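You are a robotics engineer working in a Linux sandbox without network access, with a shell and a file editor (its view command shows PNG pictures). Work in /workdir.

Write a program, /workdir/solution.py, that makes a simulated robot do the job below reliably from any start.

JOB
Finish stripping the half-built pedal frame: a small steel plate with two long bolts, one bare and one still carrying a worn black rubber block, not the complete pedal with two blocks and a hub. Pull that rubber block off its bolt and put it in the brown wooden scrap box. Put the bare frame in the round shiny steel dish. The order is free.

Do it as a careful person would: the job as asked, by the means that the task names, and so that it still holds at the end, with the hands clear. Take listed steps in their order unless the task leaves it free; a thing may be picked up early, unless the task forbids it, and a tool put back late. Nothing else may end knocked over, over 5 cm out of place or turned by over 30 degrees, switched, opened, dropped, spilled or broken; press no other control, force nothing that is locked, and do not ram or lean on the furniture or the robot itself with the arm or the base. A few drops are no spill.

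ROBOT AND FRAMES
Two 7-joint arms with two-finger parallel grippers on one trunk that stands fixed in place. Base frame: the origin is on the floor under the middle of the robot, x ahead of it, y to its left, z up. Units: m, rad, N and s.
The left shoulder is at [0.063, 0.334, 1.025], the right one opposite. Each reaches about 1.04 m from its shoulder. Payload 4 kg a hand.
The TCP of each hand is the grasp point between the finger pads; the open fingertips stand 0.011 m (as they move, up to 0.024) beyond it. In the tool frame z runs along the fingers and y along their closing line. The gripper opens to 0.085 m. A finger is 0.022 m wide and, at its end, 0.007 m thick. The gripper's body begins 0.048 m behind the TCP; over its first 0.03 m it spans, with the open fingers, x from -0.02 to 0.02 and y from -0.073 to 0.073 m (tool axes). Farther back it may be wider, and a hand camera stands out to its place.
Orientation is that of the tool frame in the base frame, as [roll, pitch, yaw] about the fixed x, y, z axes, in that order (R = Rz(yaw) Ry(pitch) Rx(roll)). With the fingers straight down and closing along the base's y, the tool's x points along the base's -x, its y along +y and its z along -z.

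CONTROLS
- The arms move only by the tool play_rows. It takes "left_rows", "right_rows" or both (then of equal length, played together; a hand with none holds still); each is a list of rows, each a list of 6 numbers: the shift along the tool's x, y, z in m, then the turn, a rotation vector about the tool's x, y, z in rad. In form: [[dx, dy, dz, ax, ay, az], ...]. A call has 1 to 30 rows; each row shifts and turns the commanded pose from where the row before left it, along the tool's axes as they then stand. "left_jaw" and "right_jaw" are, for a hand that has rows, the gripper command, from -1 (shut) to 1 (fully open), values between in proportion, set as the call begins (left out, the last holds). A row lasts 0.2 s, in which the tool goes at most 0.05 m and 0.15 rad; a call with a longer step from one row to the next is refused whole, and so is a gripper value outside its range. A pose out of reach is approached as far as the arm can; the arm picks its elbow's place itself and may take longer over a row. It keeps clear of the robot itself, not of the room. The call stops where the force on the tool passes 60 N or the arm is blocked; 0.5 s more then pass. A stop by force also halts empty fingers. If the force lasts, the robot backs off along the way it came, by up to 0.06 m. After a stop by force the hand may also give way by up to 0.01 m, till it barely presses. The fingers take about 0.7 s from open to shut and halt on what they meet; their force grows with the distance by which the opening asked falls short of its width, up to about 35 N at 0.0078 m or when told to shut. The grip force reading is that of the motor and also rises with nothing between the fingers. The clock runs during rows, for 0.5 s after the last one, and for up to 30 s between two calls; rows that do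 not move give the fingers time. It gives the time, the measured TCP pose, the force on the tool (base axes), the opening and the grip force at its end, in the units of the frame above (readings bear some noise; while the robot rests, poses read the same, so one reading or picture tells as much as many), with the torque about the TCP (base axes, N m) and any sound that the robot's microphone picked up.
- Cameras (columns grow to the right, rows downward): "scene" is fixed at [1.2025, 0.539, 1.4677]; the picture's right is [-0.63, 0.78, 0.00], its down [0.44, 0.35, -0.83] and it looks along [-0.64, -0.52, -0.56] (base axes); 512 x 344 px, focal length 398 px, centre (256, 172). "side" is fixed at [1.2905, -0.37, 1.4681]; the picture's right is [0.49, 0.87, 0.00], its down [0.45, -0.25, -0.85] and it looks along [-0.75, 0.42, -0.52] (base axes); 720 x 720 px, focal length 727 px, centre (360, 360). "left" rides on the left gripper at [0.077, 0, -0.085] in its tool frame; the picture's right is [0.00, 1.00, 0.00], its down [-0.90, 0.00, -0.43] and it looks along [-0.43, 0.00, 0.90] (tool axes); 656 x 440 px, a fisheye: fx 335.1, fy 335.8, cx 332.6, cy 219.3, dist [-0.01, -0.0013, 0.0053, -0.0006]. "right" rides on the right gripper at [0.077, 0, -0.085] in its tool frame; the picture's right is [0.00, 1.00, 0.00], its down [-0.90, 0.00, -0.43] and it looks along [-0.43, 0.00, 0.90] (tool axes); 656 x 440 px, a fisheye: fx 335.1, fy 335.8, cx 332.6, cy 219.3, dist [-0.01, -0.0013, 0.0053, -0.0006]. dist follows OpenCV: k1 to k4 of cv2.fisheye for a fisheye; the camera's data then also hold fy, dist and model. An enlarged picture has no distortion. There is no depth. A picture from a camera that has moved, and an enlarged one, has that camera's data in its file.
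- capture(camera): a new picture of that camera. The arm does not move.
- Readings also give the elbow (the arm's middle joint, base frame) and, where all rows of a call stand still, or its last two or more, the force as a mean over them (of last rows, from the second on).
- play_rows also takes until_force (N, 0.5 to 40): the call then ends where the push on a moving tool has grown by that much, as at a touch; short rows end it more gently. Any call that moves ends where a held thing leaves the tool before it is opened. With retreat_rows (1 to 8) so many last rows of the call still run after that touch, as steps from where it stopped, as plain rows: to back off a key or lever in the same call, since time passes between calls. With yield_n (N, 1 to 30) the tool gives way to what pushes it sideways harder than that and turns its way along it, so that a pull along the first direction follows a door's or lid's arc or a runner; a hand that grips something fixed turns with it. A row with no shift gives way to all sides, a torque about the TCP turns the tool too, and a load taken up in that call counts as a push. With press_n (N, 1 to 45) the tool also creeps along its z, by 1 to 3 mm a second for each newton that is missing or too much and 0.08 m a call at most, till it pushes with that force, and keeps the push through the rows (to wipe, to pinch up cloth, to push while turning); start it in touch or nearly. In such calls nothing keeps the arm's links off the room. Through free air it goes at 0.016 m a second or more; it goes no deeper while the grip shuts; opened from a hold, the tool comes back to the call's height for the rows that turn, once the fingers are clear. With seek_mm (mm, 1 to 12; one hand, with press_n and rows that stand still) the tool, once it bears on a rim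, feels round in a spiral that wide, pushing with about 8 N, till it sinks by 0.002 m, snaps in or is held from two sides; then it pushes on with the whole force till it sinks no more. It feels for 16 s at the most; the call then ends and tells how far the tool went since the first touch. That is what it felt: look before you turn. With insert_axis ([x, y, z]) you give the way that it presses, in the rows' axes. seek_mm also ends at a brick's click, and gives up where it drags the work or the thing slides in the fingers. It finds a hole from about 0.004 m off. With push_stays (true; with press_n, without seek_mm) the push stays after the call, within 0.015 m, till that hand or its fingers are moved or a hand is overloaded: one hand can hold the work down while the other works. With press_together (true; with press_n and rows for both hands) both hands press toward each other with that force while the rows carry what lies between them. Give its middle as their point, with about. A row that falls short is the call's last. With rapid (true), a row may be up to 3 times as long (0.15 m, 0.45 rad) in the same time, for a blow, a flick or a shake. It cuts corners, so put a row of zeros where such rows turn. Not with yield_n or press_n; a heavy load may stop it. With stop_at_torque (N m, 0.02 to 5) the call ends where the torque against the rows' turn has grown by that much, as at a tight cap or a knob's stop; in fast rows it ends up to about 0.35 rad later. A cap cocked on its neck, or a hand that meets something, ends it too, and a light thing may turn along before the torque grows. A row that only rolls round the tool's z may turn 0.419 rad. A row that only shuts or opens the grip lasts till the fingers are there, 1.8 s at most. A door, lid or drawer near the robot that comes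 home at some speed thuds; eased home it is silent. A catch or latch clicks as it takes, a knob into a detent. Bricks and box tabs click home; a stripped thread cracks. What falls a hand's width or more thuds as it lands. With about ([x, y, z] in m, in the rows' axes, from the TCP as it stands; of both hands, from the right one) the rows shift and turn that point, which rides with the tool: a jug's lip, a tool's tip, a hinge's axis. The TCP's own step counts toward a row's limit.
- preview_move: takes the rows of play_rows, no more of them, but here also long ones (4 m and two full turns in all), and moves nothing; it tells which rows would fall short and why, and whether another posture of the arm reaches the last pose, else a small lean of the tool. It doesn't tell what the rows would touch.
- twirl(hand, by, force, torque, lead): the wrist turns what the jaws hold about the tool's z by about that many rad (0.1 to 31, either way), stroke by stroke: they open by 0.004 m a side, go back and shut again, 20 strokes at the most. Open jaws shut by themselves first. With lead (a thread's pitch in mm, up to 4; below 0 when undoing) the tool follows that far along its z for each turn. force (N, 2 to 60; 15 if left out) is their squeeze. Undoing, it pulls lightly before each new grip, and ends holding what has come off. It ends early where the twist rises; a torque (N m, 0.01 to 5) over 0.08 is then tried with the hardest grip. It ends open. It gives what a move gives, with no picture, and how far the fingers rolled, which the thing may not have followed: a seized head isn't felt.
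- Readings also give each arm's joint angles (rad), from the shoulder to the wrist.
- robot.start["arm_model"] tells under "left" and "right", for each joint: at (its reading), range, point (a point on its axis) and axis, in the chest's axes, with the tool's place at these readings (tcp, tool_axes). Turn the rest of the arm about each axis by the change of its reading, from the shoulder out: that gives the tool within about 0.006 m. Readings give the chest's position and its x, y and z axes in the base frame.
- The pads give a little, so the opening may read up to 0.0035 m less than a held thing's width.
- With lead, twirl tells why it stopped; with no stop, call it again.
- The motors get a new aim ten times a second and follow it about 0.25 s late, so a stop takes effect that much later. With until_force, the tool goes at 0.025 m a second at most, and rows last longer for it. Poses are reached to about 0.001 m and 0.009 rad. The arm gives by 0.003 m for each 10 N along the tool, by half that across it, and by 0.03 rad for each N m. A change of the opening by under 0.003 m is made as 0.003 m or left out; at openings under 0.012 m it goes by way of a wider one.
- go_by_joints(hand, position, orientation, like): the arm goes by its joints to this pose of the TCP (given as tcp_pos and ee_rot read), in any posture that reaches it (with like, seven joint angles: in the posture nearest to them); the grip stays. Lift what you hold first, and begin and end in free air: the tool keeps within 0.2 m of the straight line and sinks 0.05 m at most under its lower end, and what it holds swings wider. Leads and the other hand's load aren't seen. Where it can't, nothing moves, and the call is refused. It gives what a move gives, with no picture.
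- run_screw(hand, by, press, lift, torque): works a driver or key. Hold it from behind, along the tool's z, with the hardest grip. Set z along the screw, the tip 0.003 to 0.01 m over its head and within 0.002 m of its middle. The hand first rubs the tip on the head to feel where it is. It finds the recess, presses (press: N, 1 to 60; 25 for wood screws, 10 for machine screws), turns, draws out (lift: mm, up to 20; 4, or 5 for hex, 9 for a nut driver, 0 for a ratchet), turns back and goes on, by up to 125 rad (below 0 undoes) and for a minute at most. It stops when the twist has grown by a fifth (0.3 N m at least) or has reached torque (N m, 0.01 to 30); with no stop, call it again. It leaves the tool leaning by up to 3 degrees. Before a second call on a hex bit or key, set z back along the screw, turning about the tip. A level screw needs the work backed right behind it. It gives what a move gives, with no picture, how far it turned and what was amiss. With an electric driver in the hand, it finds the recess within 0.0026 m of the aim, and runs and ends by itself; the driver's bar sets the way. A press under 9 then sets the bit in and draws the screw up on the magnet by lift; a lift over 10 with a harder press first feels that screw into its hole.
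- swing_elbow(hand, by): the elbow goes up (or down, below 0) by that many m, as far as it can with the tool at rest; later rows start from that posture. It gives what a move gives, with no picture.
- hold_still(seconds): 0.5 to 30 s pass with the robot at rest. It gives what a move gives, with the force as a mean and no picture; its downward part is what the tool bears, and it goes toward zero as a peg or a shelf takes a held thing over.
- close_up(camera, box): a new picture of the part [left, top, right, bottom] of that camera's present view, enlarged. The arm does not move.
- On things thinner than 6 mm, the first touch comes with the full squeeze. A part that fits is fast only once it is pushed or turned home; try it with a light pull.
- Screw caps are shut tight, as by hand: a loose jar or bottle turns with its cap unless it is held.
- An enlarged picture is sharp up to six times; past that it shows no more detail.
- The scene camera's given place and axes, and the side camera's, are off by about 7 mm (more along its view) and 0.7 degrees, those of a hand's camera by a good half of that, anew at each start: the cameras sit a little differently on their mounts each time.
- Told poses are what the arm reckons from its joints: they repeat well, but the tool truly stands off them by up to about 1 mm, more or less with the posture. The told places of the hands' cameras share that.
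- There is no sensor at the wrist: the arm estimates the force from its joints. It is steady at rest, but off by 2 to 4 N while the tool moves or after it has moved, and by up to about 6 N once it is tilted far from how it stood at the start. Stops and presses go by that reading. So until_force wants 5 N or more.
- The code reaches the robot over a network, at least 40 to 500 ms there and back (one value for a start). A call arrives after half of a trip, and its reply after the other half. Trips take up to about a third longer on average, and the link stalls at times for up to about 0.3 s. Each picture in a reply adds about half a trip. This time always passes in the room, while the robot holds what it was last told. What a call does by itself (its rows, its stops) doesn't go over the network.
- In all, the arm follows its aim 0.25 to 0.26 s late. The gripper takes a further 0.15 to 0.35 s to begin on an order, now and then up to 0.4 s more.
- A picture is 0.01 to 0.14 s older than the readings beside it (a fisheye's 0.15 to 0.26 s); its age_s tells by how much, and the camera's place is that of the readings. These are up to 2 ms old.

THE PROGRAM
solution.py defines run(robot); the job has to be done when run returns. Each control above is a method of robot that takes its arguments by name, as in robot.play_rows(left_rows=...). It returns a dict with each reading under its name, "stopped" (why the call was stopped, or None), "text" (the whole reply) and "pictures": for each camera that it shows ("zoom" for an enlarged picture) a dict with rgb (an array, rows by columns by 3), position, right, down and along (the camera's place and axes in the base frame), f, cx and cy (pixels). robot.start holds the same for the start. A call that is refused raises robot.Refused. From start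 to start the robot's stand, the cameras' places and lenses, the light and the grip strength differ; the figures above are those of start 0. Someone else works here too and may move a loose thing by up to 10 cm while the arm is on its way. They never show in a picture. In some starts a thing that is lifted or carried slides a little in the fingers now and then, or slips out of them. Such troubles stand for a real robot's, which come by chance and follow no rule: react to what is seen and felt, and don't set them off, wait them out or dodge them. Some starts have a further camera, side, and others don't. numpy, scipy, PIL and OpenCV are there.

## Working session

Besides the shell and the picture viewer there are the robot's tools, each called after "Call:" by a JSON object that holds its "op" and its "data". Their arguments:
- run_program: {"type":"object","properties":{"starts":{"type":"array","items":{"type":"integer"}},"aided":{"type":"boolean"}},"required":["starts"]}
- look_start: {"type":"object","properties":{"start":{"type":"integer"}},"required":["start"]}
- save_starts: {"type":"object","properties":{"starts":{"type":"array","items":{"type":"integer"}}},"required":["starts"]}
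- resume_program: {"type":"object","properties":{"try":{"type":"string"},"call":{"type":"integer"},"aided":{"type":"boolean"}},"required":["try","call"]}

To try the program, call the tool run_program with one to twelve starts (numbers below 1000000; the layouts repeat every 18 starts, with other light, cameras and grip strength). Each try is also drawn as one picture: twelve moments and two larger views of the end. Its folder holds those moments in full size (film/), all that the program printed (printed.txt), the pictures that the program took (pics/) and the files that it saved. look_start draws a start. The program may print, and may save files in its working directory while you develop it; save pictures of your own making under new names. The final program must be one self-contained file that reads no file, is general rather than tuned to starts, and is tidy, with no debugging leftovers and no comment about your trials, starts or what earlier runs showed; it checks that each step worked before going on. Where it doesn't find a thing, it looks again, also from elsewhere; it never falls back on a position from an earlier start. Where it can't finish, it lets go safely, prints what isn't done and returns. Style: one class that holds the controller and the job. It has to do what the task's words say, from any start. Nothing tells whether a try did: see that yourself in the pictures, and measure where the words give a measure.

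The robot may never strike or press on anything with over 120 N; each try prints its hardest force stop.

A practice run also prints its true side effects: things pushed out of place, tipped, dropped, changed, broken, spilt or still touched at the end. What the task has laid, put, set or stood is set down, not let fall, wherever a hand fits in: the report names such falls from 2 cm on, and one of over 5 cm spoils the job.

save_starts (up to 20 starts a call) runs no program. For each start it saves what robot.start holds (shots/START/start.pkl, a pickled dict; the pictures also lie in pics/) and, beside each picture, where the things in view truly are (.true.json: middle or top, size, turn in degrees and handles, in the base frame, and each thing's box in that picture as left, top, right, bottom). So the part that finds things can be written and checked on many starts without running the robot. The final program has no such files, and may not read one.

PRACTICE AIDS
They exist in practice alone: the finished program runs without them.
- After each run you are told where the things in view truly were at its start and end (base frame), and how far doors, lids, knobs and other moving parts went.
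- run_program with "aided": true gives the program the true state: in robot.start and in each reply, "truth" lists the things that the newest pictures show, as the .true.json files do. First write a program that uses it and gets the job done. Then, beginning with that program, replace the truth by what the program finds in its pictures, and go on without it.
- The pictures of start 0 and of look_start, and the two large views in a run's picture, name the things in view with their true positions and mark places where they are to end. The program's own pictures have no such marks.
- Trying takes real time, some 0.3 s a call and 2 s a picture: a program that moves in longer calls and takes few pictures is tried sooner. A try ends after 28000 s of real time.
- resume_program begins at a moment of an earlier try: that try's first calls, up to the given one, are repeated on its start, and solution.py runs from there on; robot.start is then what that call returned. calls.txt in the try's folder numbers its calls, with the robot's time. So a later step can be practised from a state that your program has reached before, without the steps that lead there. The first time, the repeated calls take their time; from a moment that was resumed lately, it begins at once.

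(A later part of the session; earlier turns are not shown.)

```bash
cd /workdir && ls -la . src dev runs | head -120 && cat dev/build.sh && cat src/a_head.py
```

```text
.:
total 48
drwxr-xr-x 10 agent agent 4096 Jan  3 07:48 .
drwxr-xr-x 22 root  root  4096 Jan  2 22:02 ..
drwxr-xr-x  2 agent agent 4096 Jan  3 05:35 __pycache__
drwxr-xr-x  2 agent agent 4096 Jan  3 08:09 dev
drwxr-xr-x  2 agent agent 4096 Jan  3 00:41 pics
drwxr-xr-x 39 agent agent 4096 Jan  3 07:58 runs
drwxr-xr-x 40 agent agent 4096 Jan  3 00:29 shots
-rw-r--r--  1 agent agent  510 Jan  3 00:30 show.py
-rw-r--r--  1 agent agent 3989 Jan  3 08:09 solution.py
drwxr-xr-x  2 agent agent 4096 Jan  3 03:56 src
drwxr-xr-x  2 agent agent 4096 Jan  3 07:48 src_v1
drwxr-xr-x  3 agent agent 4096 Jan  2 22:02 start0

dev:
total 112
drwxr-xr-x  2 agent agent 4096 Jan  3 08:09 .
drwxr-xr-x 10 agent agent 4096 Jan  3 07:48 ..
-rw-r--r--  1 agent agent 3007 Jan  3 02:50 base.py
-rwxr-xr-x  1 agent agent  120 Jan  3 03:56 build.sh
-rw-r--r--  1 agent agent 1585 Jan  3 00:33 e1.py
-rw-r--r--  1 agent agent  628 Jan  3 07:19 e10.py
-rw-r--r--  1 agent agent 3655 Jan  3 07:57 e11.py
-rw-r--r--  1 agent agent  982 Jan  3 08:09 e12.py
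-rw-r--r--  1 agent agent  934 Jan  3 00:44 e2.py
-rw-r--r--  1 agent agent 1681 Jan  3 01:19 e3.py
-rw-r--r--  1 agent agent  981 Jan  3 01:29 e4.py
-rw-r--r--  1 agent agent 4329 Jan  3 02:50 e5.py
-rw-r--r--  1 agent agent  931 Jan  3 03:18 e6.py
-rw-r--r--  1 agent agent  549 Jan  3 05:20 e7.py
-rw-r--r--  1 agent agent 1133 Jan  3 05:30 e8.py
-rw-r--r--  1 agent agent  906 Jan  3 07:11 e9.py
-rw-r--r--  1 agent agent 1136 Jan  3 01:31 grid.py
-rw-r--r--  1 agent agent  611 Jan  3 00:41 mont.py
-rw-r--r--  1 agent agent 2176 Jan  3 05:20 off.py
-rw-r--r--  1 agent agent  567 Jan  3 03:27 t1.py
-rw-r--r--  1 agent agent 1701 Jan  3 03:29 t2.py
-rw-r--r--  1 agent agent 1094 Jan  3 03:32 t3.py
-rw-r--r--  1 agent agent 1082 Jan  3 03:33 t4.py
-rw-r--r--  1 agent agent  334 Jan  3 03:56 t5.py
-rw-r--r--  1 agent agent  592 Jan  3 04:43 t6.py
-rw-r--r--  1 agent agent  541 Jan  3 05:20 t7.py
-rw-r--r--  1 agent agent 2621 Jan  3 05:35 wrap.py

runs:
total 156
drwxr-xr-x 39 agent agent 4096 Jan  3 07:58 .
drwxr-xr-x 10 agent agent 4096 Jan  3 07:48 ..
drwxr-xr-x  4 agent agent 4096 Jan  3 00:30 003_start0
drwxr-xr-x  4 agent agent 4096 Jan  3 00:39 004_start0
drwxr-xr-x  4 agent agent 4096 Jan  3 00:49 005_start1
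drwxr-xr-x  4 agent agent 4096 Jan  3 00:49 005_start2
drwxr-xr-x  4 agent agent 4096 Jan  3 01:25 006_start0
drwxr-xr-x  4 agent agent 4096 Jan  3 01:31 007_start0
drwxr-xr-x  4 agent agent 4096 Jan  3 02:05 008_start0
drwxr-xr-x  4 agent agent 4096 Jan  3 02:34 009_start0
drwxr-xr-x  4 agent agent 4096 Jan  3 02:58 010_start1
drwxr-xr-x  4 agent agent 4096 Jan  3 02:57 010_start2
drwxr-xr-x  4 agent agent 4096 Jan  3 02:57 010_start3
drwxr-xr-x  4 agent agent 4096 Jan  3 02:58 010_start4
drwxr-xr-x  4 agent agent 4096 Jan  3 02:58 010_start5
drwxr-xr-x  4 agent agent 4096 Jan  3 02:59 010_start6
drwxr-xr-x  4 agent agent 4096 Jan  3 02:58 010_start7
drwxr-xr-x  4 agent agent 4096 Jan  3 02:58 010_start8
drwxr-xr-x  4 agent agent 4096 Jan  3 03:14 011_start2
drwxr-xr-x  4 agent agent 4096 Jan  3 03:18 012_start2
drwxr-xr-x  4 agent agent 4096 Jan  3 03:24 013_start2
drwxr-xr-x  4 agent agent 4096 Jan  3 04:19 014_start9
drwxr-xr-x  4 agent agent 4096 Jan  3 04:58 015_start10
drwxr-xr-x  4 agent agent 4096 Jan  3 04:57 015_start11
drwxr-xr-x  4 agent agent 4096 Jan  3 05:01 015_start9
drwxr-xr-x  4 agent agent 4096 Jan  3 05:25 016_start9
drwxr-xr-x  4 agent agent 4096 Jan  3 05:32 017_start9
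drwxr-xr-x  4 agent agent 4096 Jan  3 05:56 018_start12
drwxr-xr-x  4 agent agent 4096 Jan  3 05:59 018_start13
drwxr-xr-x  4 agent agent 4096 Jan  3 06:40 018_start14
drwxr-xr-x  4 agent agent 4096 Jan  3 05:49 018_start15
drwxr-xr-x  4 agent agent 4096 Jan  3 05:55 018_start16
drwxr-xr-x  4 agent agent 4096 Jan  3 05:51 018_start9
drwxr-xr-x  3 agent agent 4096 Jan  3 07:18 019_start12
drwxr-xr-x  4 agent agent 4096 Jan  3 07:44 020_start14
drwxr-xr-x  4 agent agent 4096 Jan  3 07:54 021_start12
drwxr-xr-x  4 agent agent 4096 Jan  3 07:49 021_start14
drwxr-xr-x  4 agent agent 4096 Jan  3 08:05 022_start12
drwxr-xr-x  4 agent agent 4096 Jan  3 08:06 022_start14

src:
total 64
drwxr-xr-x  2 agent agent  4096 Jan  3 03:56 .
drwxr-xr-x 10 agent agent  4096 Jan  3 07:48 ..
-rw-r--r--  1 agent agent 14172 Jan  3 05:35 a_head.py
-rw-r--r--  1 agent agent 18353 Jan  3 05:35 b_see.py
-rw-r--r--  1 agent agent 17766 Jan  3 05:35 c_job.py
#!/bin/sh
cd /workdir; cat src/a_head.py src/b_see.py src/c_job.py "$@" > solution.py; python -m py_compile solution.py
"""Strip the half-built pedal frame: rubber block into the scrap box, bare frame into the dish.

The right hand holds the frame down by its bare bolt while the left hand pulls the block off.
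The block is handed to the right hand, which lays it in the box; the left hand then takes the
frame by its plate and stands it in the dish. Everything is found with the two hand cameras, by
fitting the outlines of the things to the edges in the pictures.
"""
from itertools import combinations, product
from types import SimpleNamespace

import cv2
import numpy as np
from scipy.ndimage import maximum_filter
from scipy.optimize import least_squares
from scipy.spatial.transform import Rotation

rad = np.radians
UP = np.array([0.0, 0.0, 1.0])
SIDE = {"left": 1, "right": -1}
OTHER = {"left": "right", "right": "left"}

# The robot (m). Places are those of the left side; the right side mirrors them.
FULL_OPENING = 0.085
PAD_HALF = 0.011
SHOULDER = np.array([0.063, 0.334, 1.025])
WRIST_BACK, WRIST_REACH = 0.31, 0.725
CAMERA_PLACE, CLEAR_SIGHT = np.array([0.077, 0, -0.085]), np.array([-0.28, 0, 0.96])

# Poses of the left hand: x, y, height over the table (m), azimuth and pitch (degrees).
SURVEY_POSES = [(0.56, 0.17, 0.33, 0, 55), (0.62, 0.3, 0.3, -35, 45), (0.68, 0.3, 0.25, -80, 25)]
PARK_POSE = (0.52, 0.4, 0.3, -20, 50)
TRAVEL_HEIGHT = 0.19
VIEW_PITCH = rad(55)
WORKSPACE_MIDDLE, WORKSPACE_HALF = (0.73, 0.0), (0.27, 0.56)

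# The things (m).
BOLT_OFFSET, BOLT_RADIUS, BOLT_TOP = 0.023, 0.0025, 0.094
PLATE_HEIGHT, PLATE_WIDTH = 0.003, 0.024
BLOCK_DEPTH, BLOCK_WIDTH, BLOCK_LENGTH = 0.022, 0.025, 0.082
BOX_HALF, BOX_WALL, BOX_HEIGHT, BOX_FLOOR = np.array([0.13, 0.1]), 0.01, 0.1, 0.01
DISH_RADIUS, DISH_HEIGHT, DISH_FLOOR_RADIUS, DISH_FLOOR = 0.0745, 0.041, 0.063, 0.014

# The looks of the block and of the bare frame, and the score from which an outline counts as seen.
BLOCKS = ("loaded frame", "lying block", "upright block")
FRAMES = ("upright frame", "leaning frame", "lying frame")
GOOD_FIT = {"box": 0.6, "dish": 0.6, "loaded frame": 0.66, "lying block": 0.6, "upright block": 0.6,
            "upright frame": 0.48, "leaning frame": 0.48, "lying frame": 0.45}

# Openings between which the shut fingers have hold of something.
GRIP_WIDTHS = {"bolt": (0.003, 0.009), "block": (0.018, 0.031),
               "plate edges": (0.013, 0.028), "plate faces": (0.0008, 0.007)}
MAX_SETBACKS = 10


class Setback(Exception):
    """A step did not work."""


def turn(vector):
    """Rotation matrix of a rotation vector."""
    return Rotation.from_rotvec(vector).as_matrix()


def heading(angle):
    """Level unit vector with this azimuth."""
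    return np.array([np.cos(angle), np.sin(angle), 0.0])


def wrap(angle):
    return (angle + np.pi) % (2 * np.pi) - np.pi


def aim(azimuth, pitch):
    """Tool axes that point along an azimuth, pitched down, with the camera on top."""
    z = np.cos(pitch) * heading(azimuth) - np.sin(pitch) * UP
    y = heading(azimuth - np.pi / 2)
    return np.column_stack([np.cross(y, z), y, z])


def azimuth_of(axes):
    return np.arctan2(axes[0, 1], -axes[1, 1])


def lattice(*ranges, count=2):
    """Evenly spaced points that fill a cuboid."""
    return np.array(list(product(*(np.linspace(*r, count) for r in ranges))))


def circle(radius, z, x=0.0, count=48):
    return np.array([radius * heading(a) + [x, 0, z] for a in np.arange(count) * 2 * np.pi / count])


def fingertip(opening):
    """How far the fingertips stand beyond the TCP."""
    return 0.024 - 0.013 * (max(opening, 0) / FULL_OPENING) ** 1.5


def corner_pose(corner, axes, opening):
    """The tool's pose that puts the lower corner of the fingertips at a point."""
    return corner - axes @ [-PAD_HALF, 0, fingertip(opening)], axes


def block_foot(frame):
    """The point at which the block stands on a loaded frame."""
    return frame.place + BOLT_OFFSET * heading(frame.yaw) + (PLATE_HEIGHT + 0.001) * UP


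def hand_parts(opening):
    """The hand as convex clouds of points in the tool frame: six finger parts, palm, the rest."""
    tip, gap = fingertip(opening), opening / 2
    finger = [lattice((-PAD_HALF, PAD_HALF), (gap, gap + 0.008), (tip - 0.038, tip), count=3)]
    joints = [lattice((-0.012, 0.012), (gap, gap + 0.013), (tip - 0.02, tip - 0.018)),
              lattice((-0.016, 0.016), (gap, gap + 0.031), (tip - 0.058, tip - 0.045)),
              lattice((-0.02, 0.02), (0.01, 0.068), (-0.092, -0.073))]
    finger += [np.linspace(a, b, 4).reshape(-1, 3) for a, b in zip(joints, joints[1:])]
    body = [((-0.02, 0.02), (-0.04, 0.04), (-0.085, -0.052)),
            ((-0.038, 0.038), (-0.04, 0.04), (-0.2, -0.085)),
            ((-0.054, -0.037), (-0.016, 0.016), (-0.124, -0.087)),
            ((0.038, 0.099), (-0.015, 0.015), (-0.12, -0.086)),
            ((0.035, 0.078), (-0.045, 0.045), (-0.169, -0.142)),
            ((-0.045, 0.045), (-0.045, 0.045), (-0.35, -0.2))]
    return [p * [1, s, 1] for p in finger for s in (1, -1)] + [lattice(*b, count=5) for b in body]


def make_shape(wires=(), solids=(), rubber=(), tilt=(0, 0, 0), spacing=0.004, period=2 * np.pi):
    """A thing's model in an attitude in which it rests, with its origin on the surface below it.

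    Wires are closed edges, solids are convex, and rubber is a solid that looks dark. The anchor
    is the point by which the thing is taken; the period is the turn after which it looks the same.
    """
    anchor = np.zeros(3)
    parts = [p @ turn(tilt).T for p in (*wires, *solids, *rubber)]
    if np.any(tilt):
        low, high = np.vstack(parts).min(axis=0), np.vstack(parts).max(axis=0)
        shift = np.r_[(low + high)[:2] / 2, low[2]]
        parts, anchor = [p - shift for p in parts], turn(tilt) @ (PLATE_HEIGHT * UP if wires else anchor) - shift
    cloud = [np.linspace(p, np.roll(p, 1 if i < len(wires) else 8, axis=0), 2 + 120 // len(p))
             for i, p in enumerate(parts)]
    return SimpleNamespace(wires=parts[:len(wires)], solids=parts[len(wires):], anchor=anchor,
                           dark=[0] * len(solids) + [1] * len(rubber), spacing=spacing, period=period,
                           cloud=np.vstack([c.reshape(-1, 3) for c in cloud]))


def make_shapes():
    """Models of all that the job handles. The frame's x axis runs towards the block's bolt."""
    edge = [(0, 12), (4.5, 11.1), (9, 8), (24, 8), (28, 6.9), (30.9, 4), (32, 0)]
    quarter = np.array([[x / 1000, y / 1000, PLATE_HEIGHT] for x, y in edge])
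    half = np.vstack([quarter[:-1], quarter[:0:-1] * [1, -1, 1]])
    plate = [np.vstack([half, half * [-1, -1, 1]]), circle(0.0085, PLATE_HEIGHT, count=16)]
    bolts = [np.vstack([circle(BOLT_RADIUS, z, x, 8) for z in (0, BOLT_TOP)])
             for x in (-BOLT_OFFSET, BOLT_OFFSET)]
    section = np.array([[x * s, y * t, 0] for x, y in ((0.5, 0.33), (0.33, 0.5))
                        for s in (1, -1) for t in (1, -1)]) * [BLOCK_DEPTH, BLOCK_WIDTH, 0]
    block = np.vstack([section * scale + s * (BLOCK_LENGTH / 2 - inset) * UP
                       for scale, inset in ((0.75, 0), (1, 0.008)) for s in (1, -1)])
    seated = block + [BOLT_OFFSET, 0, PLATE_HEIGHT + 0.001 + BLOCK_LENGTH / 2]
    corners = np.array([[1, 1], [-1, 1], [-1, -1], [1, -1]])
    box = [np.c_[corners * (BOX_HALF - inset), [BOX_HEIGHT] * 4] for inset in (0, BOX_WALL)]
    dish = [circle(DISH_RADIUS, DISH_HEIGHT), circle(DISH_FLOOR_RADIUS, DISH_FLOOR)]
    return {
        "box": make_shape(box, spacing=0.02, period=np.pi),
        "dish": make_shape(dish, spacing=0.008, period=0),
        "loaded frame": make_shape(plate, bolts, [seated]),
        "upright block": make_shape(rubber=[block + BLOCK_LENGTH / 2 * UP], period=np.pi / 2),
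        "lying block": make_shape(rubber=[block], tilt=(0, np.pi / 2, 0), period=np.pi),
        "upright frame": make_shape(plate, bolts, period=np.pi),
        "leaning frame": make_shape(plate, bolts, tilt=(rad(15), 0, 0)),
        "lying frame": make_shape(plate, bolts, tilt=(rad(96), 0, 0)),
    }


def project(view, points):
    """Pixel positions of points in a fisheye picture."""
    local = (np.asarray(points, np.float32) - np.float32(view.origin)) @ np.float32(view.axes)
    radius = np.hypot(local[..., 0], local[..., 1]) + 1e-9
    angle = np.minimum(np.arctan2(radius, local[..., 2]), 1.6)
    square = angle * angle
    k1, k2, k3, k4 = view.distortion
    scale = angle * (1 + square * (k1 + square * (k2 + square * (k3 + square * k4)))) / radius
    return local[..., :2] * scale[..., None] * view.focus + view.centre


def sample(image, pixels):
    """Values of an image at an array (rows, columns, 2) of pixel positions; zero outside it."""
    return cv2.remap(image, np.float32(pixels), None, cv2.INTER_LINEAR)


def blur(image, sigma):
    return cv2.GaussianBlur(image, (0, 0), sigma)


def mount(view, error):
    """Place a view's camera: its told pose plus the mounting error (a shift and a turn)."""
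    view.origin = view.told_origin + view.told_axes @ error[:3]
    view.axes = view.told_axes @ turn(error[3:])


def top_view(view, height, step):
    """A level plane ahead of the robot as a view shows it: texture, where it is valid, points."""
    x, y = np.meshgrid(np.arange(0.4, 1.15, step), np.arange(-0.65, 0.65, step))
    points = np.float32(np.dstack([x, y, np.full_like(x, height)]))
    pixels = project(view, points)
    texture = sample(blur(view.log_rgb.mean(axis=2), step / 0.003), pixels)
    texture = blur(texture, 1) - blur(texture, 6)
    texture /= np.sqrt(blur(texture ** 2, 8) + 1e-4)
    near = np.linalg.norm(points - view.origin, axis=2) < 2 * (view.origin[2] - height)
    valid = cv2.erode(np.uint8(near & (sample(view.clear, pixels) > 0.99)), np.ones((9, 9), np.uint8))
    return SimpleNamespace(view=view, texture=texture, valid=valid, points=points)


def shared_spots(first, second):
    """Spots that two top views both show: for each view, the rays to them in its camera's axes."""
    a, b = (np.uint8(np.clip(128 + 45 * top.texture, 0, 255)) for top in (first, second))
    here = cv2.goodFeaturesToTrack(a, 250, 0.01, 14, mask=first.valid & second.valid, blockSize=15)
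    if here is None:
        return None
    there = cv2.calcOpticalFlowPyrLK(a, b, here, None, winSize=(25, 25), maxLevel=2)[0]
    likeness = [cv2.matchTemplate(cv2.getRectSubPix(a, (25, 25), p), cv2.getRectSubPix(b, (25, 25), q),
                                  cv2.TM_CCOEFF_NORMED)[0, 0] for p, q in zip(here[:, 0], there[:, 0])]
    good = (np.array(likeness) > 0.7) & (sample(second.valid, there)[:, 0] > 0)
    if not good.any():
        return None
    return [(top.view, (sample(top.points, spots[good])[:, 0] - top.view.origin) @ top.view.axes)
            for top, spots in ((first, here), (second, there))]


def edge_map(view, sigma):
    """Per pixel, scaled by the local contrast: the edge's direction (doubled) and its slope."""
    if sigma not in view.edges:
        smooth = blur(view.log_rgb, 1.0)
        gx, gy = (cv2.Sobel(smooth, -1, *order, scale=1 / 8) for order in ((1, 0), (0, 1)))
        spread = np.sqrt(max(sigma ** 2 - 1, 0.1))
        xx, xy, yy = (blur(a.mean(axis=2), spread) for a in (gx * gx, gx * gy, gy * gy))
        energy = 0.5 * (xx + yy + blur(xx + yy, 2.5 * sigma)) + 0.012 ** 2
        slopes = [blur(g.mean(axis=2), spread) / np.sqrt(energy) for g in (gx, gy)]
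        view.edges[sigma] = np.dstack([(xx - yy) / energy, 2 * xy / energy, *slopes]) * view.clear[..., None]
    return view.edges[sigma]


def outline(shape, yaw, place, view, thinning=1):
    """Points along the outline that a shape shows in a view, with weights for the edge map."""
    axes = turn(yaw * UP)
    ahead = (place - view.origin) / np.linalg.norm(place - view.origin)
    across = np.cross(view.axes[:, 1], ahead)
    plane = np.column_stack([across, np.cross(ahead, across)])

    def flatten(points):
        return (points - view.origin) @ plane / ((points - view.origin) @ ahead)[:, None]

    solids = [solid @ axes.T + place for solid in shape.solids]
    hulls = [s[cv2.convexHull(np.float32(flatten(s)), returnPoints=False)[:, 0]] for s in solids]
    loops = hulls + [wire @ axes.T + place for wire in shape.wires]
    sides = np.vstack([np.roll(loop, -1, axis=0) - loop for loop in loops])
    lengths = np.linalg.norm(sides, axis=1) + 1e-9
    ends = np.cumsum(lengths)
    marks = np.arange(shape.spacing / 2, ends[-1], shape.spacing * thinning)
    index = np.searchsorted(ends, marks)
    along = sides[index] / lengths[index, None]
    points = np.vstack(loops)[index] + sides[index] - along * (ends[index] - marks)[:, None]
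    owners = np.repeat(np.arange(len(loops)), [len(loop) for loop in loops])[index]
    shown = np.ones(len(points), bool)
    for number, hull in enumerate(map(flatten, hulls)):
        side, offset = np.roll(hull, -1, axis=0) - hull, flatten(points)[:, None] - hull
        covered = (side[:, 0] * offset[..., 1] > side[:, 1] * offset[..., 0]).all(axis=1)
        shown &= ~covered | (owners == number)
    tangent = project(view, points + 0.002 * along) - project(view, points)
    normal = np.arctan2(-tangent[:, 0], tangent[:, 1])
    signed = 0.5 * np.array(shape.dark + [0] * len(shape.wires))[owners]
    weights = np.column_stack([np.cos(2 * normal) * (1 - signed), np.sin(2 * normal) * (1 - signed),
                               np.cos(normal) * signed, np.sin(normal) * signed])
    return np.float32(points[shown]), np.float32(weights[shown])


def match(shape, yaw, place, views, shifts=((0, 0, 0),), sigma=1.0, thinning=1, share=0.65):
    """How well a shape's outline lies on the edges in the views, for each shift of its place.

    The score drops where less than the given share of the outline is in sight.
    """
    total, seen, count = 0.0, 0.0, 0
    for view in views:
        points, weights = outline(shape, yaw, place, view, thinning)
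        pixels = project(view, points + np.float32(shifts)[:, None])
        total += sample(edge_map(view, sigma), pixels).reshape(len(shifts), -1) @ weights.ravel()
        seen += sample(view.clear, pixels).sum(axis=1)
        count += len(points)
    return total / np.maximum(seen, share * count)
```

```bash
cd /workdir && cat src/b_see.py
```

```text
class PedalJob:
    """Controls the robot and does the job."""

    def __init__(self, robot):
        self.robot = robot
        self.readings = dict(robot.start)
        self.shapes = make_shapes()
        self.camera_error = {hand: np.zeros(6) for hand in SIDE}
        self.table = None
        self.first_views = []
        self.postures = {}
        self.things = {}
        self.held = {}
        self.to_do = {"block": "the rubber block is not in the scrap box",
                      "frame": "the bare frame is not in the dish"}

    # ------------------------------------------------------------------ readings

    def call(self, control, **arguments):
        reply = getattr(self.robot, control)(**arguments)
        self.readings.update(reply)
        return reply

    def position(self, hand):
        return np.array(self.readings[f"{hand}_tcp_pos"])

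    def axes(self, hand):
        return Rotation.from_euler("xyz", self.readings[f"{hand}_ee_rot"]).as_matrix()

    def opening(self, hand):
        return self.readings[f"{hand}_gripper_width"]

    # ------------------------------------------------------------------ moving

    def move(self, hand, position, axes=None, step=0.035, until_force=None):
        """Go straight to a pose. Tells whether a touch ended the move before that."""
        start, start_axes = self.position(hand), self.axes(hand)
        swing = np.zeros(3) if axes is None else Rotation.from_matrix(start_axes.T @ axes).as_rotvec()
        count = int(max(np.linalg.norm(position - start) / step, np.linalg.norm(swing) / 0.12)) + 1
        rows = [(np.r_[(position - start) @ start_axes @ turn(swing * i / count), swing] / count).tolist()
                for i in range(count)]
        guard = {"until_force": until_force} if until_force else {}
        for first in range(0, count, 30):
            stopped = self.call("play_rows", **{f"{hand}_rows": rows[first:first + 30]}, **guard)["stopped"]
            self.check_grips(stopped)
            if stopped and until_force:
                return True
            if stopped:
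                raise Setback(stopped)
        return False

    def reached(self, hand, position, axes):
        miss = Rotation.from_matrix(self.axes(hand).T @ axes).magnitude()
        return np.linalg.norm(self.position(hand) - position) < 0.006 and miss < 0.05

    def go(self, hand, position, axes, step=0.035, until_force=None):
        """Go straight to a pose through free air, and make sure of getting there."""
        if self.move(hand, position, axes, step, until_force) or not self.reached(hand, position, axes):
            raise Setback(f"the {hand} hand did not get to where it was sent")

    def shift(self, hand, by, step=0.01):
        self.move(hand, self.position(hand) + by, step=step)

    def nudge(self, count, **lifts):
        """Raise or lower the hands' aims by these heights, together, whatever load they bear."""
        rows = {f"{hand}_rows": [np.r_[UP @ self.axes(hand) * lift / count, 0, 0, 0].tolist()] * count
                for hand, lift in lifts.items()}
        stopped = self.call("play_rows", **rows)["stopped"]
        self.check_grips(stopped)
        if stopped:
            raise Setback(stopped)

    def rise(self, hand, height):
        """Go up, if need be, till the TCP is that high over the table."""
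        missing = self.table + height - self.position(hand)[2]
        if missing > 0.003:
            self.shift(hand, missing * UP, step=0.02)

    def travel(self, hand, position, axes, height=TRAVEL_HEIGHT):
        """Go to a pose by way of a height that is clear of the things on the table."""
        self.rise(hand, height)
        above = np.r_[position[:2], max(position[2], self.table + height)]
        self.move(hand, above, axes)
        if not self.reached(hand, above, axes):
            self.rise(hand, TRAVEL_HEIGHT + 0.06)
            self.call("go_by_joints", hand=hand, like=self.postures[hand],
                      position=[*above[:2], max(above[2], self.table + TRAVEL_HEIGHT + 0.06)],
                      orientation=Rotation.from_matrix(axes).as_euler("xyz").tolist())
        if not self.reached(hand, position, axes):
            self.go(hand, position, axes)

    def take_pose(self, hand, pose):
        x, y, height, azimuth, pitch = pose
        self.travel(hand, np.array([x, y * SIDE[hand], self.table + height]),
                    aim(rad(azimuth) * SIDE[hand], rad(pitch)))

    def roll_cameras_up(self):
        """Give each wrist half a turn, the way that its last joint has room for."""
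        rows = {}
        for hand in SIDE:
            arm = self.robot.start["arm_model"][hand]
            way = -np.sign(arm["at"][-1] * (np.array(arm["axis"][-1]) @ self.axes(hand)[:, 2]))
            rows[f"{hand}_rows"] = [[0, 0, 0, 0, 0, float(way) * np.pi / 8]] * 8
        self.call("play_rows", **rows)
        self.postures = {hand: self.readings[f"{hand}_joint angles"] for hand in SIDE}

    def touch_down(self, hand, depth):
        """Lower the hand till it meets something at the same height twice, then ease off."""
        goal, last = self.position(hand) - depth * UP, np.inf
        for _ in range(8):
            if not self.move(hand, goal, step=0.0012, until_force=6):
                break
            height = self.position(hand)[2]
            if abs(height - last) < 0.0015:
                self.shift(hand, 0.001 * UP)
                return
            last = height
            self.shift(hand, 0.004 * UP)
        raise Setback(f"the {hand} hand felt nothing firm below it")

    def set_opening(self, hand, opening):
        self.call("play_rows", **{f"{hand}_rows": [[0] * 6], f"{hand}_jaw": 2 * opening / FULL_OPENING - 1})

    def grip(self, hand, part, **notes):
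        """Shut the fingers and make sure that they have hold of the part."""
        before = self.opening(hand)
        self.set_opening(hand, 0)
        self.held[hand] = SimpleNamespace(part=part, **notes)
        if not self.holds(hand):
            self.release(hand, before)
            raise Setback(f"the {hand} hand missed the {part}")

    def holds(self, hand):
        narrowest, widest = GRIP_WIDTHS[self.held[hand].part]
        return narrowest < self.opening(hand) < widest

    def check_grips(self, stopped):
        """Raise a setback if something has left the fingers; after a stop they first get time to shut."""
        if stopped and self.held:
            self.call("hold_still", seconds=0.5)
        for hand in list(self.held):
            if not self.holds(hand):
                raise Setback(f"the {hand} hand lost the {self.held.pop(hand).part}")

    def release(self, hand, opening):
        self.held.pop(hand, None)
        self.set_opening(hand, opening)

    def back_off(self, hand):
        """Draw the fingers back from between the things that they stand at."""
        self.shift(hand, 0.015 * UP - 0.075 * self.axes(hand)[:, 2], step=0.012)

    def fits(self, hand, position, axes, opening=0.04, spare=(), margin=0.012):
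        """Whether a pose is in reach and keeps the hand clear of the known things, but those spared."""
        wrist = position - WRIST_BACK * axes[:, 2]
        if np.linalg.norm(wrist - SHOULDER * [1, SIDE[hand], 1]) > WRIST_REACH:
            return False
        if not rad(-60) < -SIDE[hand] * azimuth_of(axes) < rad(135):
            return False
        points = np.vstack(hand_parts(opening)) @ axes.T + position
        points = points[points[:, 2] < self.table + BOX_HEIGHT + margin]
        for key, thing in self.things.items():
            gaps = points[:, None] - (self.shapes[thing.name].cloud @ turn(thing.yaw * UP).T + thing.place)
            if key not in spare and ((np.hypot(gaps[..., 0], gaps[..., 1]) < margin) & (gaps[..., 2] < margin)).any():
                return False
        return True

    # ------------------------------------------------------------------ seeing

    def make_view(self, hand, picture):
        """A hand camera's picture with its geometry and a mask of what the hands leave clear."""
        view = SimpleNamespace(
            hand=hand, edges={}, log_rgb=np.log(np.float32(picture["rgb"]) + 15),
            told_origin=np.array(picture["position"]),
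            told_axes=np.column_stack([picture[k] for k in ("right", "down", "along")]),
            focus=np.float32([picture["f"], picture["fy"]]),
            centre=np.float32([picture["cx"], picture["cy"]]), distortion=[float(k) for k in picture["dist"]])
        mount(view, self.camera_error[hand])
        rows, columns = np.indices(view.log_rgb.shape[:2])
        hidden = np.uint8(np.hypot(columns - view.centre[0], rows - view.centre[1]) > 1.02 * view.focus[0])
        for owner in SIDE:
            for part in hand_parts(self.opening(owner))[:7 if owner == hand else None]:
                cloud = part @ self.axes(owner).T + self.position(owner)
                cloud = cloud[(cloud - view.origin) @ view.axes[:, 2] > 0.01]
                if len(cloud):
                    cv2.fillConvexPoly(hidden, cv2.convexHull(np.int32(project(view, cloud))), 1)
        margin = 9 if self.camera_error[hand].any() else 27
        view.clear = np.float32(1 - cv2.dilate(hidden, np.ones((margin, margin), np.uint8)))
        return view

    def look(self, hand):
        return self.make_view(hand, self.call("capture", camera=hand)["pictures"][hand])

    def survey(self):
        """Views of the whole workspace, taken by the hands that are empty."""
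        views = []
        for hand in SIDE:
            if hand not in self.held:
                for pose in SURVEY_POSES:
                    self.take_pose(hand, pose)
                    views.append(self.look(hand))
                self.take_pose(hand, PARK_POSE)
        return views

    def find_table(self, views):
        """Take the height of the level plane on which the views agree best as the table's."""
        def agreement(height):
            tops = [top_view(view, height, 0.005) for view in views]
            return sum((a.texture * b.texture * a.valid * b.valid).sum() for a, b in combinations(tops, 2))

        self.table = max(np.arange(0.55, min(view.origin[2] for view in views) - 0.2, 0.006), key=agreement)

    def calibrate(self, views):
        """Fit the cameras' mounting errors and the table's height to spots seen in two views."""
        tops = [top_view(view, self.table, 0.0015) for view in views]
        pairs = [pair for pair in (shared_spots(a, b) for a, b in combinations(tops, 2)) if pair]

        def misses(guess):
            for view in views:
                mount(view, guess[:6] if view.hand == "left" else guess[6:12])
            gaps = [guess[:12] / np.tile([0.004] * 3 + [0.007] * 3, 2)]
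            for pair in pairs:
                hits = []
                for view, rays in pair:
                    rays = rays @ view.axes.T
                    hits.append(view.origin + rays * ((guess[12] - view.origin[2]) / rays[:, 2:]))
                gaps.append((hits[0] - hits[1])[:, :2].ravel() / 0.001)
            return np.concatenate(gaps)

        guess = np.r_[self.camera_error["left"], self.camera_error["right"], self.table]
        for tolerance in (3, 0.7):
            guess = least_squares(misses, guess, loss="cauchy", f_scale=tolerance, x_scale=0.003).x
        if (np.abs(misses(guess)) < 1).sum() < 300:
            raise Setback("the pictures do not agree on where the table is")
        self.camera_error, self.table = {"left": guess[:6], "right": guess[6:12]}, guess[12]

    def refine(self, name, place, yaw, views, reach=0.006, share=0.65):
        """The best pose of a shape near a guess, as a thing with its score and the views used."""
        shape = self.shapes[name]
        size = np.abs(shape.cloud[:, :2]).max()
        steps = np.c_[lattice((-1, 1), (-1, 1), count=7), np.zeros(49)]
        for sigma in (2.0, 2.0, 1.0, 1.0, 1.0):
            yaws = yaw + np.linspace(-1, 1, 5) * reach / size if shape.period else [yaw]
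            scores = np.array([match(shape, a, place, views, steps * reach, sigma, share=share) for a in yaws])
            i, j = np.unravel_index(scores.argmax(), scores.shape)
            yaw, place, reach = yaws[i], place + steps[j] * reach, reach * 0.55
        return SimpleNamespace(name=name, place=place, yaw=wrap(yaw), score=scores.max(), views=views)

    def search(self, name, middle, half, views, count=4):
        """The best few poses of a shape in a level rectangle, the best first."""
        shape = self.shapes[name]
        yaws = np.arange(0, shape.period or 1e-3, rad(5 if name == "box" else 15))
        step = np.clip(min(np.linalg.norm(view.origin - middle) for view in views) / 70, 0.002, 0.005)
        tiles = np.ceil(np.array(half) / 0.07).astype(int)
        size = np.array(half) / tiles
        x, y = np.meshgrid(*(np.arange(-s, s, step) for s in size))
        shifts = np.column_stack([x.ravel(), y.ravel(), np.zeros(x.size)])
        rough = []
        for tile in np.ndindex(*tiles):
            place = middle + np.r_[size * (2 * np.array(tile) + 1 - tiles), 0]
            scores = np.array([match(shape, a, place, views, shifts, 2.0, 2).reshape(x.shape) for a in yaws])
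            for a, i, j in np.argwhere(scores == maximum_filter(scores, size=(3, 5, 5))):
                rough.append((scores[a, i, j], place + [x[i, j], y[i, j], 0], yaws[a]))
        rough = sorted(rough, key=lambda pose: -pose[0])[:count]
        return sorted((self.refine(name, *pose[1:], views) for pose in rough), key=lambda thing: -thing.score)

    def search_workspace(self, name, views, count=4):
        return self.search(name, np.r_[WORKSPACE_MIDDLE, self.table], WORKSPACE_HALF, views, count)

    def is_new(self, thing):
        """Whether a fit is to something that did not lie there when the job began."""
        return match(self.shapes[thing.name], thing.yaw, thing.place, self.first_views)[0] < 0.7 * thing.score

    def is_good(self, thing):
        """Whether a fit is good enough to act on; on a loaded frame the block must fit by itself, too."""
        if thing.name == "loaded frame" and \
                match(self.shapes["upright block"], thing.yaw, block_foot(thing), thing.views)[0] < 0.5:
            return False
        return thing.score > GOOD_FIT[thing.name]

    def inside(self, container, place):
        """Whether a point lies over the floor of the box or the dish."""
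        thing = self.things[container]
        local = ((place - thing.place) @ turn(thing.yaw * UP))[:2]
        return (np.abs(local) < BOX_HALF - BOX_WALL).all() if container == "box" else np.hypot(*local) < DISH_FLOOR_RADIUS

    def find_container(self, name, views=None):
        """Find the box or the dish anywhere in the workspace, in these views or else in new ones."""
        for _ in range(2):
            thing = self.search_workspace(name, views or self.survey(), 3)[0]
            if thing.score > GOOD_FIT[name]:
                self.things[name] = thing
                return
            views = None
        raise Setback(f"the {name} was not found")

    def container_stands(self, hand, name):
        """Look whether the box or the dish is still in its place; if it is not, find it again."""
        known, views = self.things[name], [self.look(hand)]
        thing = self.refine(name, known.place, known.yaw, views, share=0.35)
        if thing.score < GOOD_FIT[name]:
            thing = self.search(name, known.place, (0.13, 0.13), views)[0]
        if thing.score < GOOD_FIT[name]:
            self.find_container(name, views + self.survey())
        else:
            self.things[name] = thing
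        return np.linalg.norm(self.things[name].place - known.place) < 0.008

    def close_views(self, hand, place):
        """Two views of a place from near by and from different sides, by that hand if it can."""
        views = []
        for viewer, inward in product((hand, OTHER[hand]), (20, 65, -20, 100)):
            axes = aim(-SIDE[viewer] * rad(inward), rad(42))
            position = place + 0.04 * UP - axes @ (CAMERA_PLACE + 0.25 * CLEAR_SIGHT)
            if len(views) < 2 and viewer not in self.held and self.fits(viewer, position, axes):
                if OTHER[viewer] not in self.held:
                    self.take_pose(OTHER[viewer], PARK_POSE)
                self.travel(viewer, position, axes)
                views.append(self.look(viewer))
        return views

    def inspect(self, hand, names, place):
        """Look closely at a place; gives the thing of one of these shapes found there, or None."""
        views = self.close_views(hand, place)
        for half in (0.045, 0.13) if views else ():
            fits = [self.search(name, place, (half, half), views)[0] for name in names]
            fits = [thing for thing in fits if self.is_good(thing)
                    and (half < 0.1 or thing.name == "loaded frame" or self.is_new(thing))]
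            if fits:
                return max(fits, key=lambda thing: (thing.name == "loaded frame", thing.score))
        return None

    def find_anywhere(self, hand, names):
        """Survey the workspace for a thing of one of these shapes, and inspect the likeliest places."""
        views = self.survey()
        fits = [thing for name in names for thing in self.search_workspace(name, views, 8)
                if not self.inside("box", thing.place) and (thing.name == "loaded frame" or self.is_new(thing))]
        tried = []
        for thing in sorted(fits, key=lambda thing: -thing.score):
            if len(tried) < 3 and thing.score > 0.5 * GOOD_FIT[thing.name] \
                    and all(np.linalg.norm(thing.place - place) > 0.05 for place in tried):
                tried.append(thing.place)
                found = self.inspect(hand, names, thing.place)
                if found:
                    return found
        return None

    def locate(self, key, hand, names):
        """Find the block or the bare frame: where it was last known, else anywhere."""
        known = self.things.get(key)
        thing = self.inspect(hand, names, np.r_[known.place[:2], self.table]) if known else None
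        if not thing:
            self.things.pop(key, None)
            thing = self.find_anywhere(hand, names)
        if thing:
            self.things[key] = thing
        return thing
```

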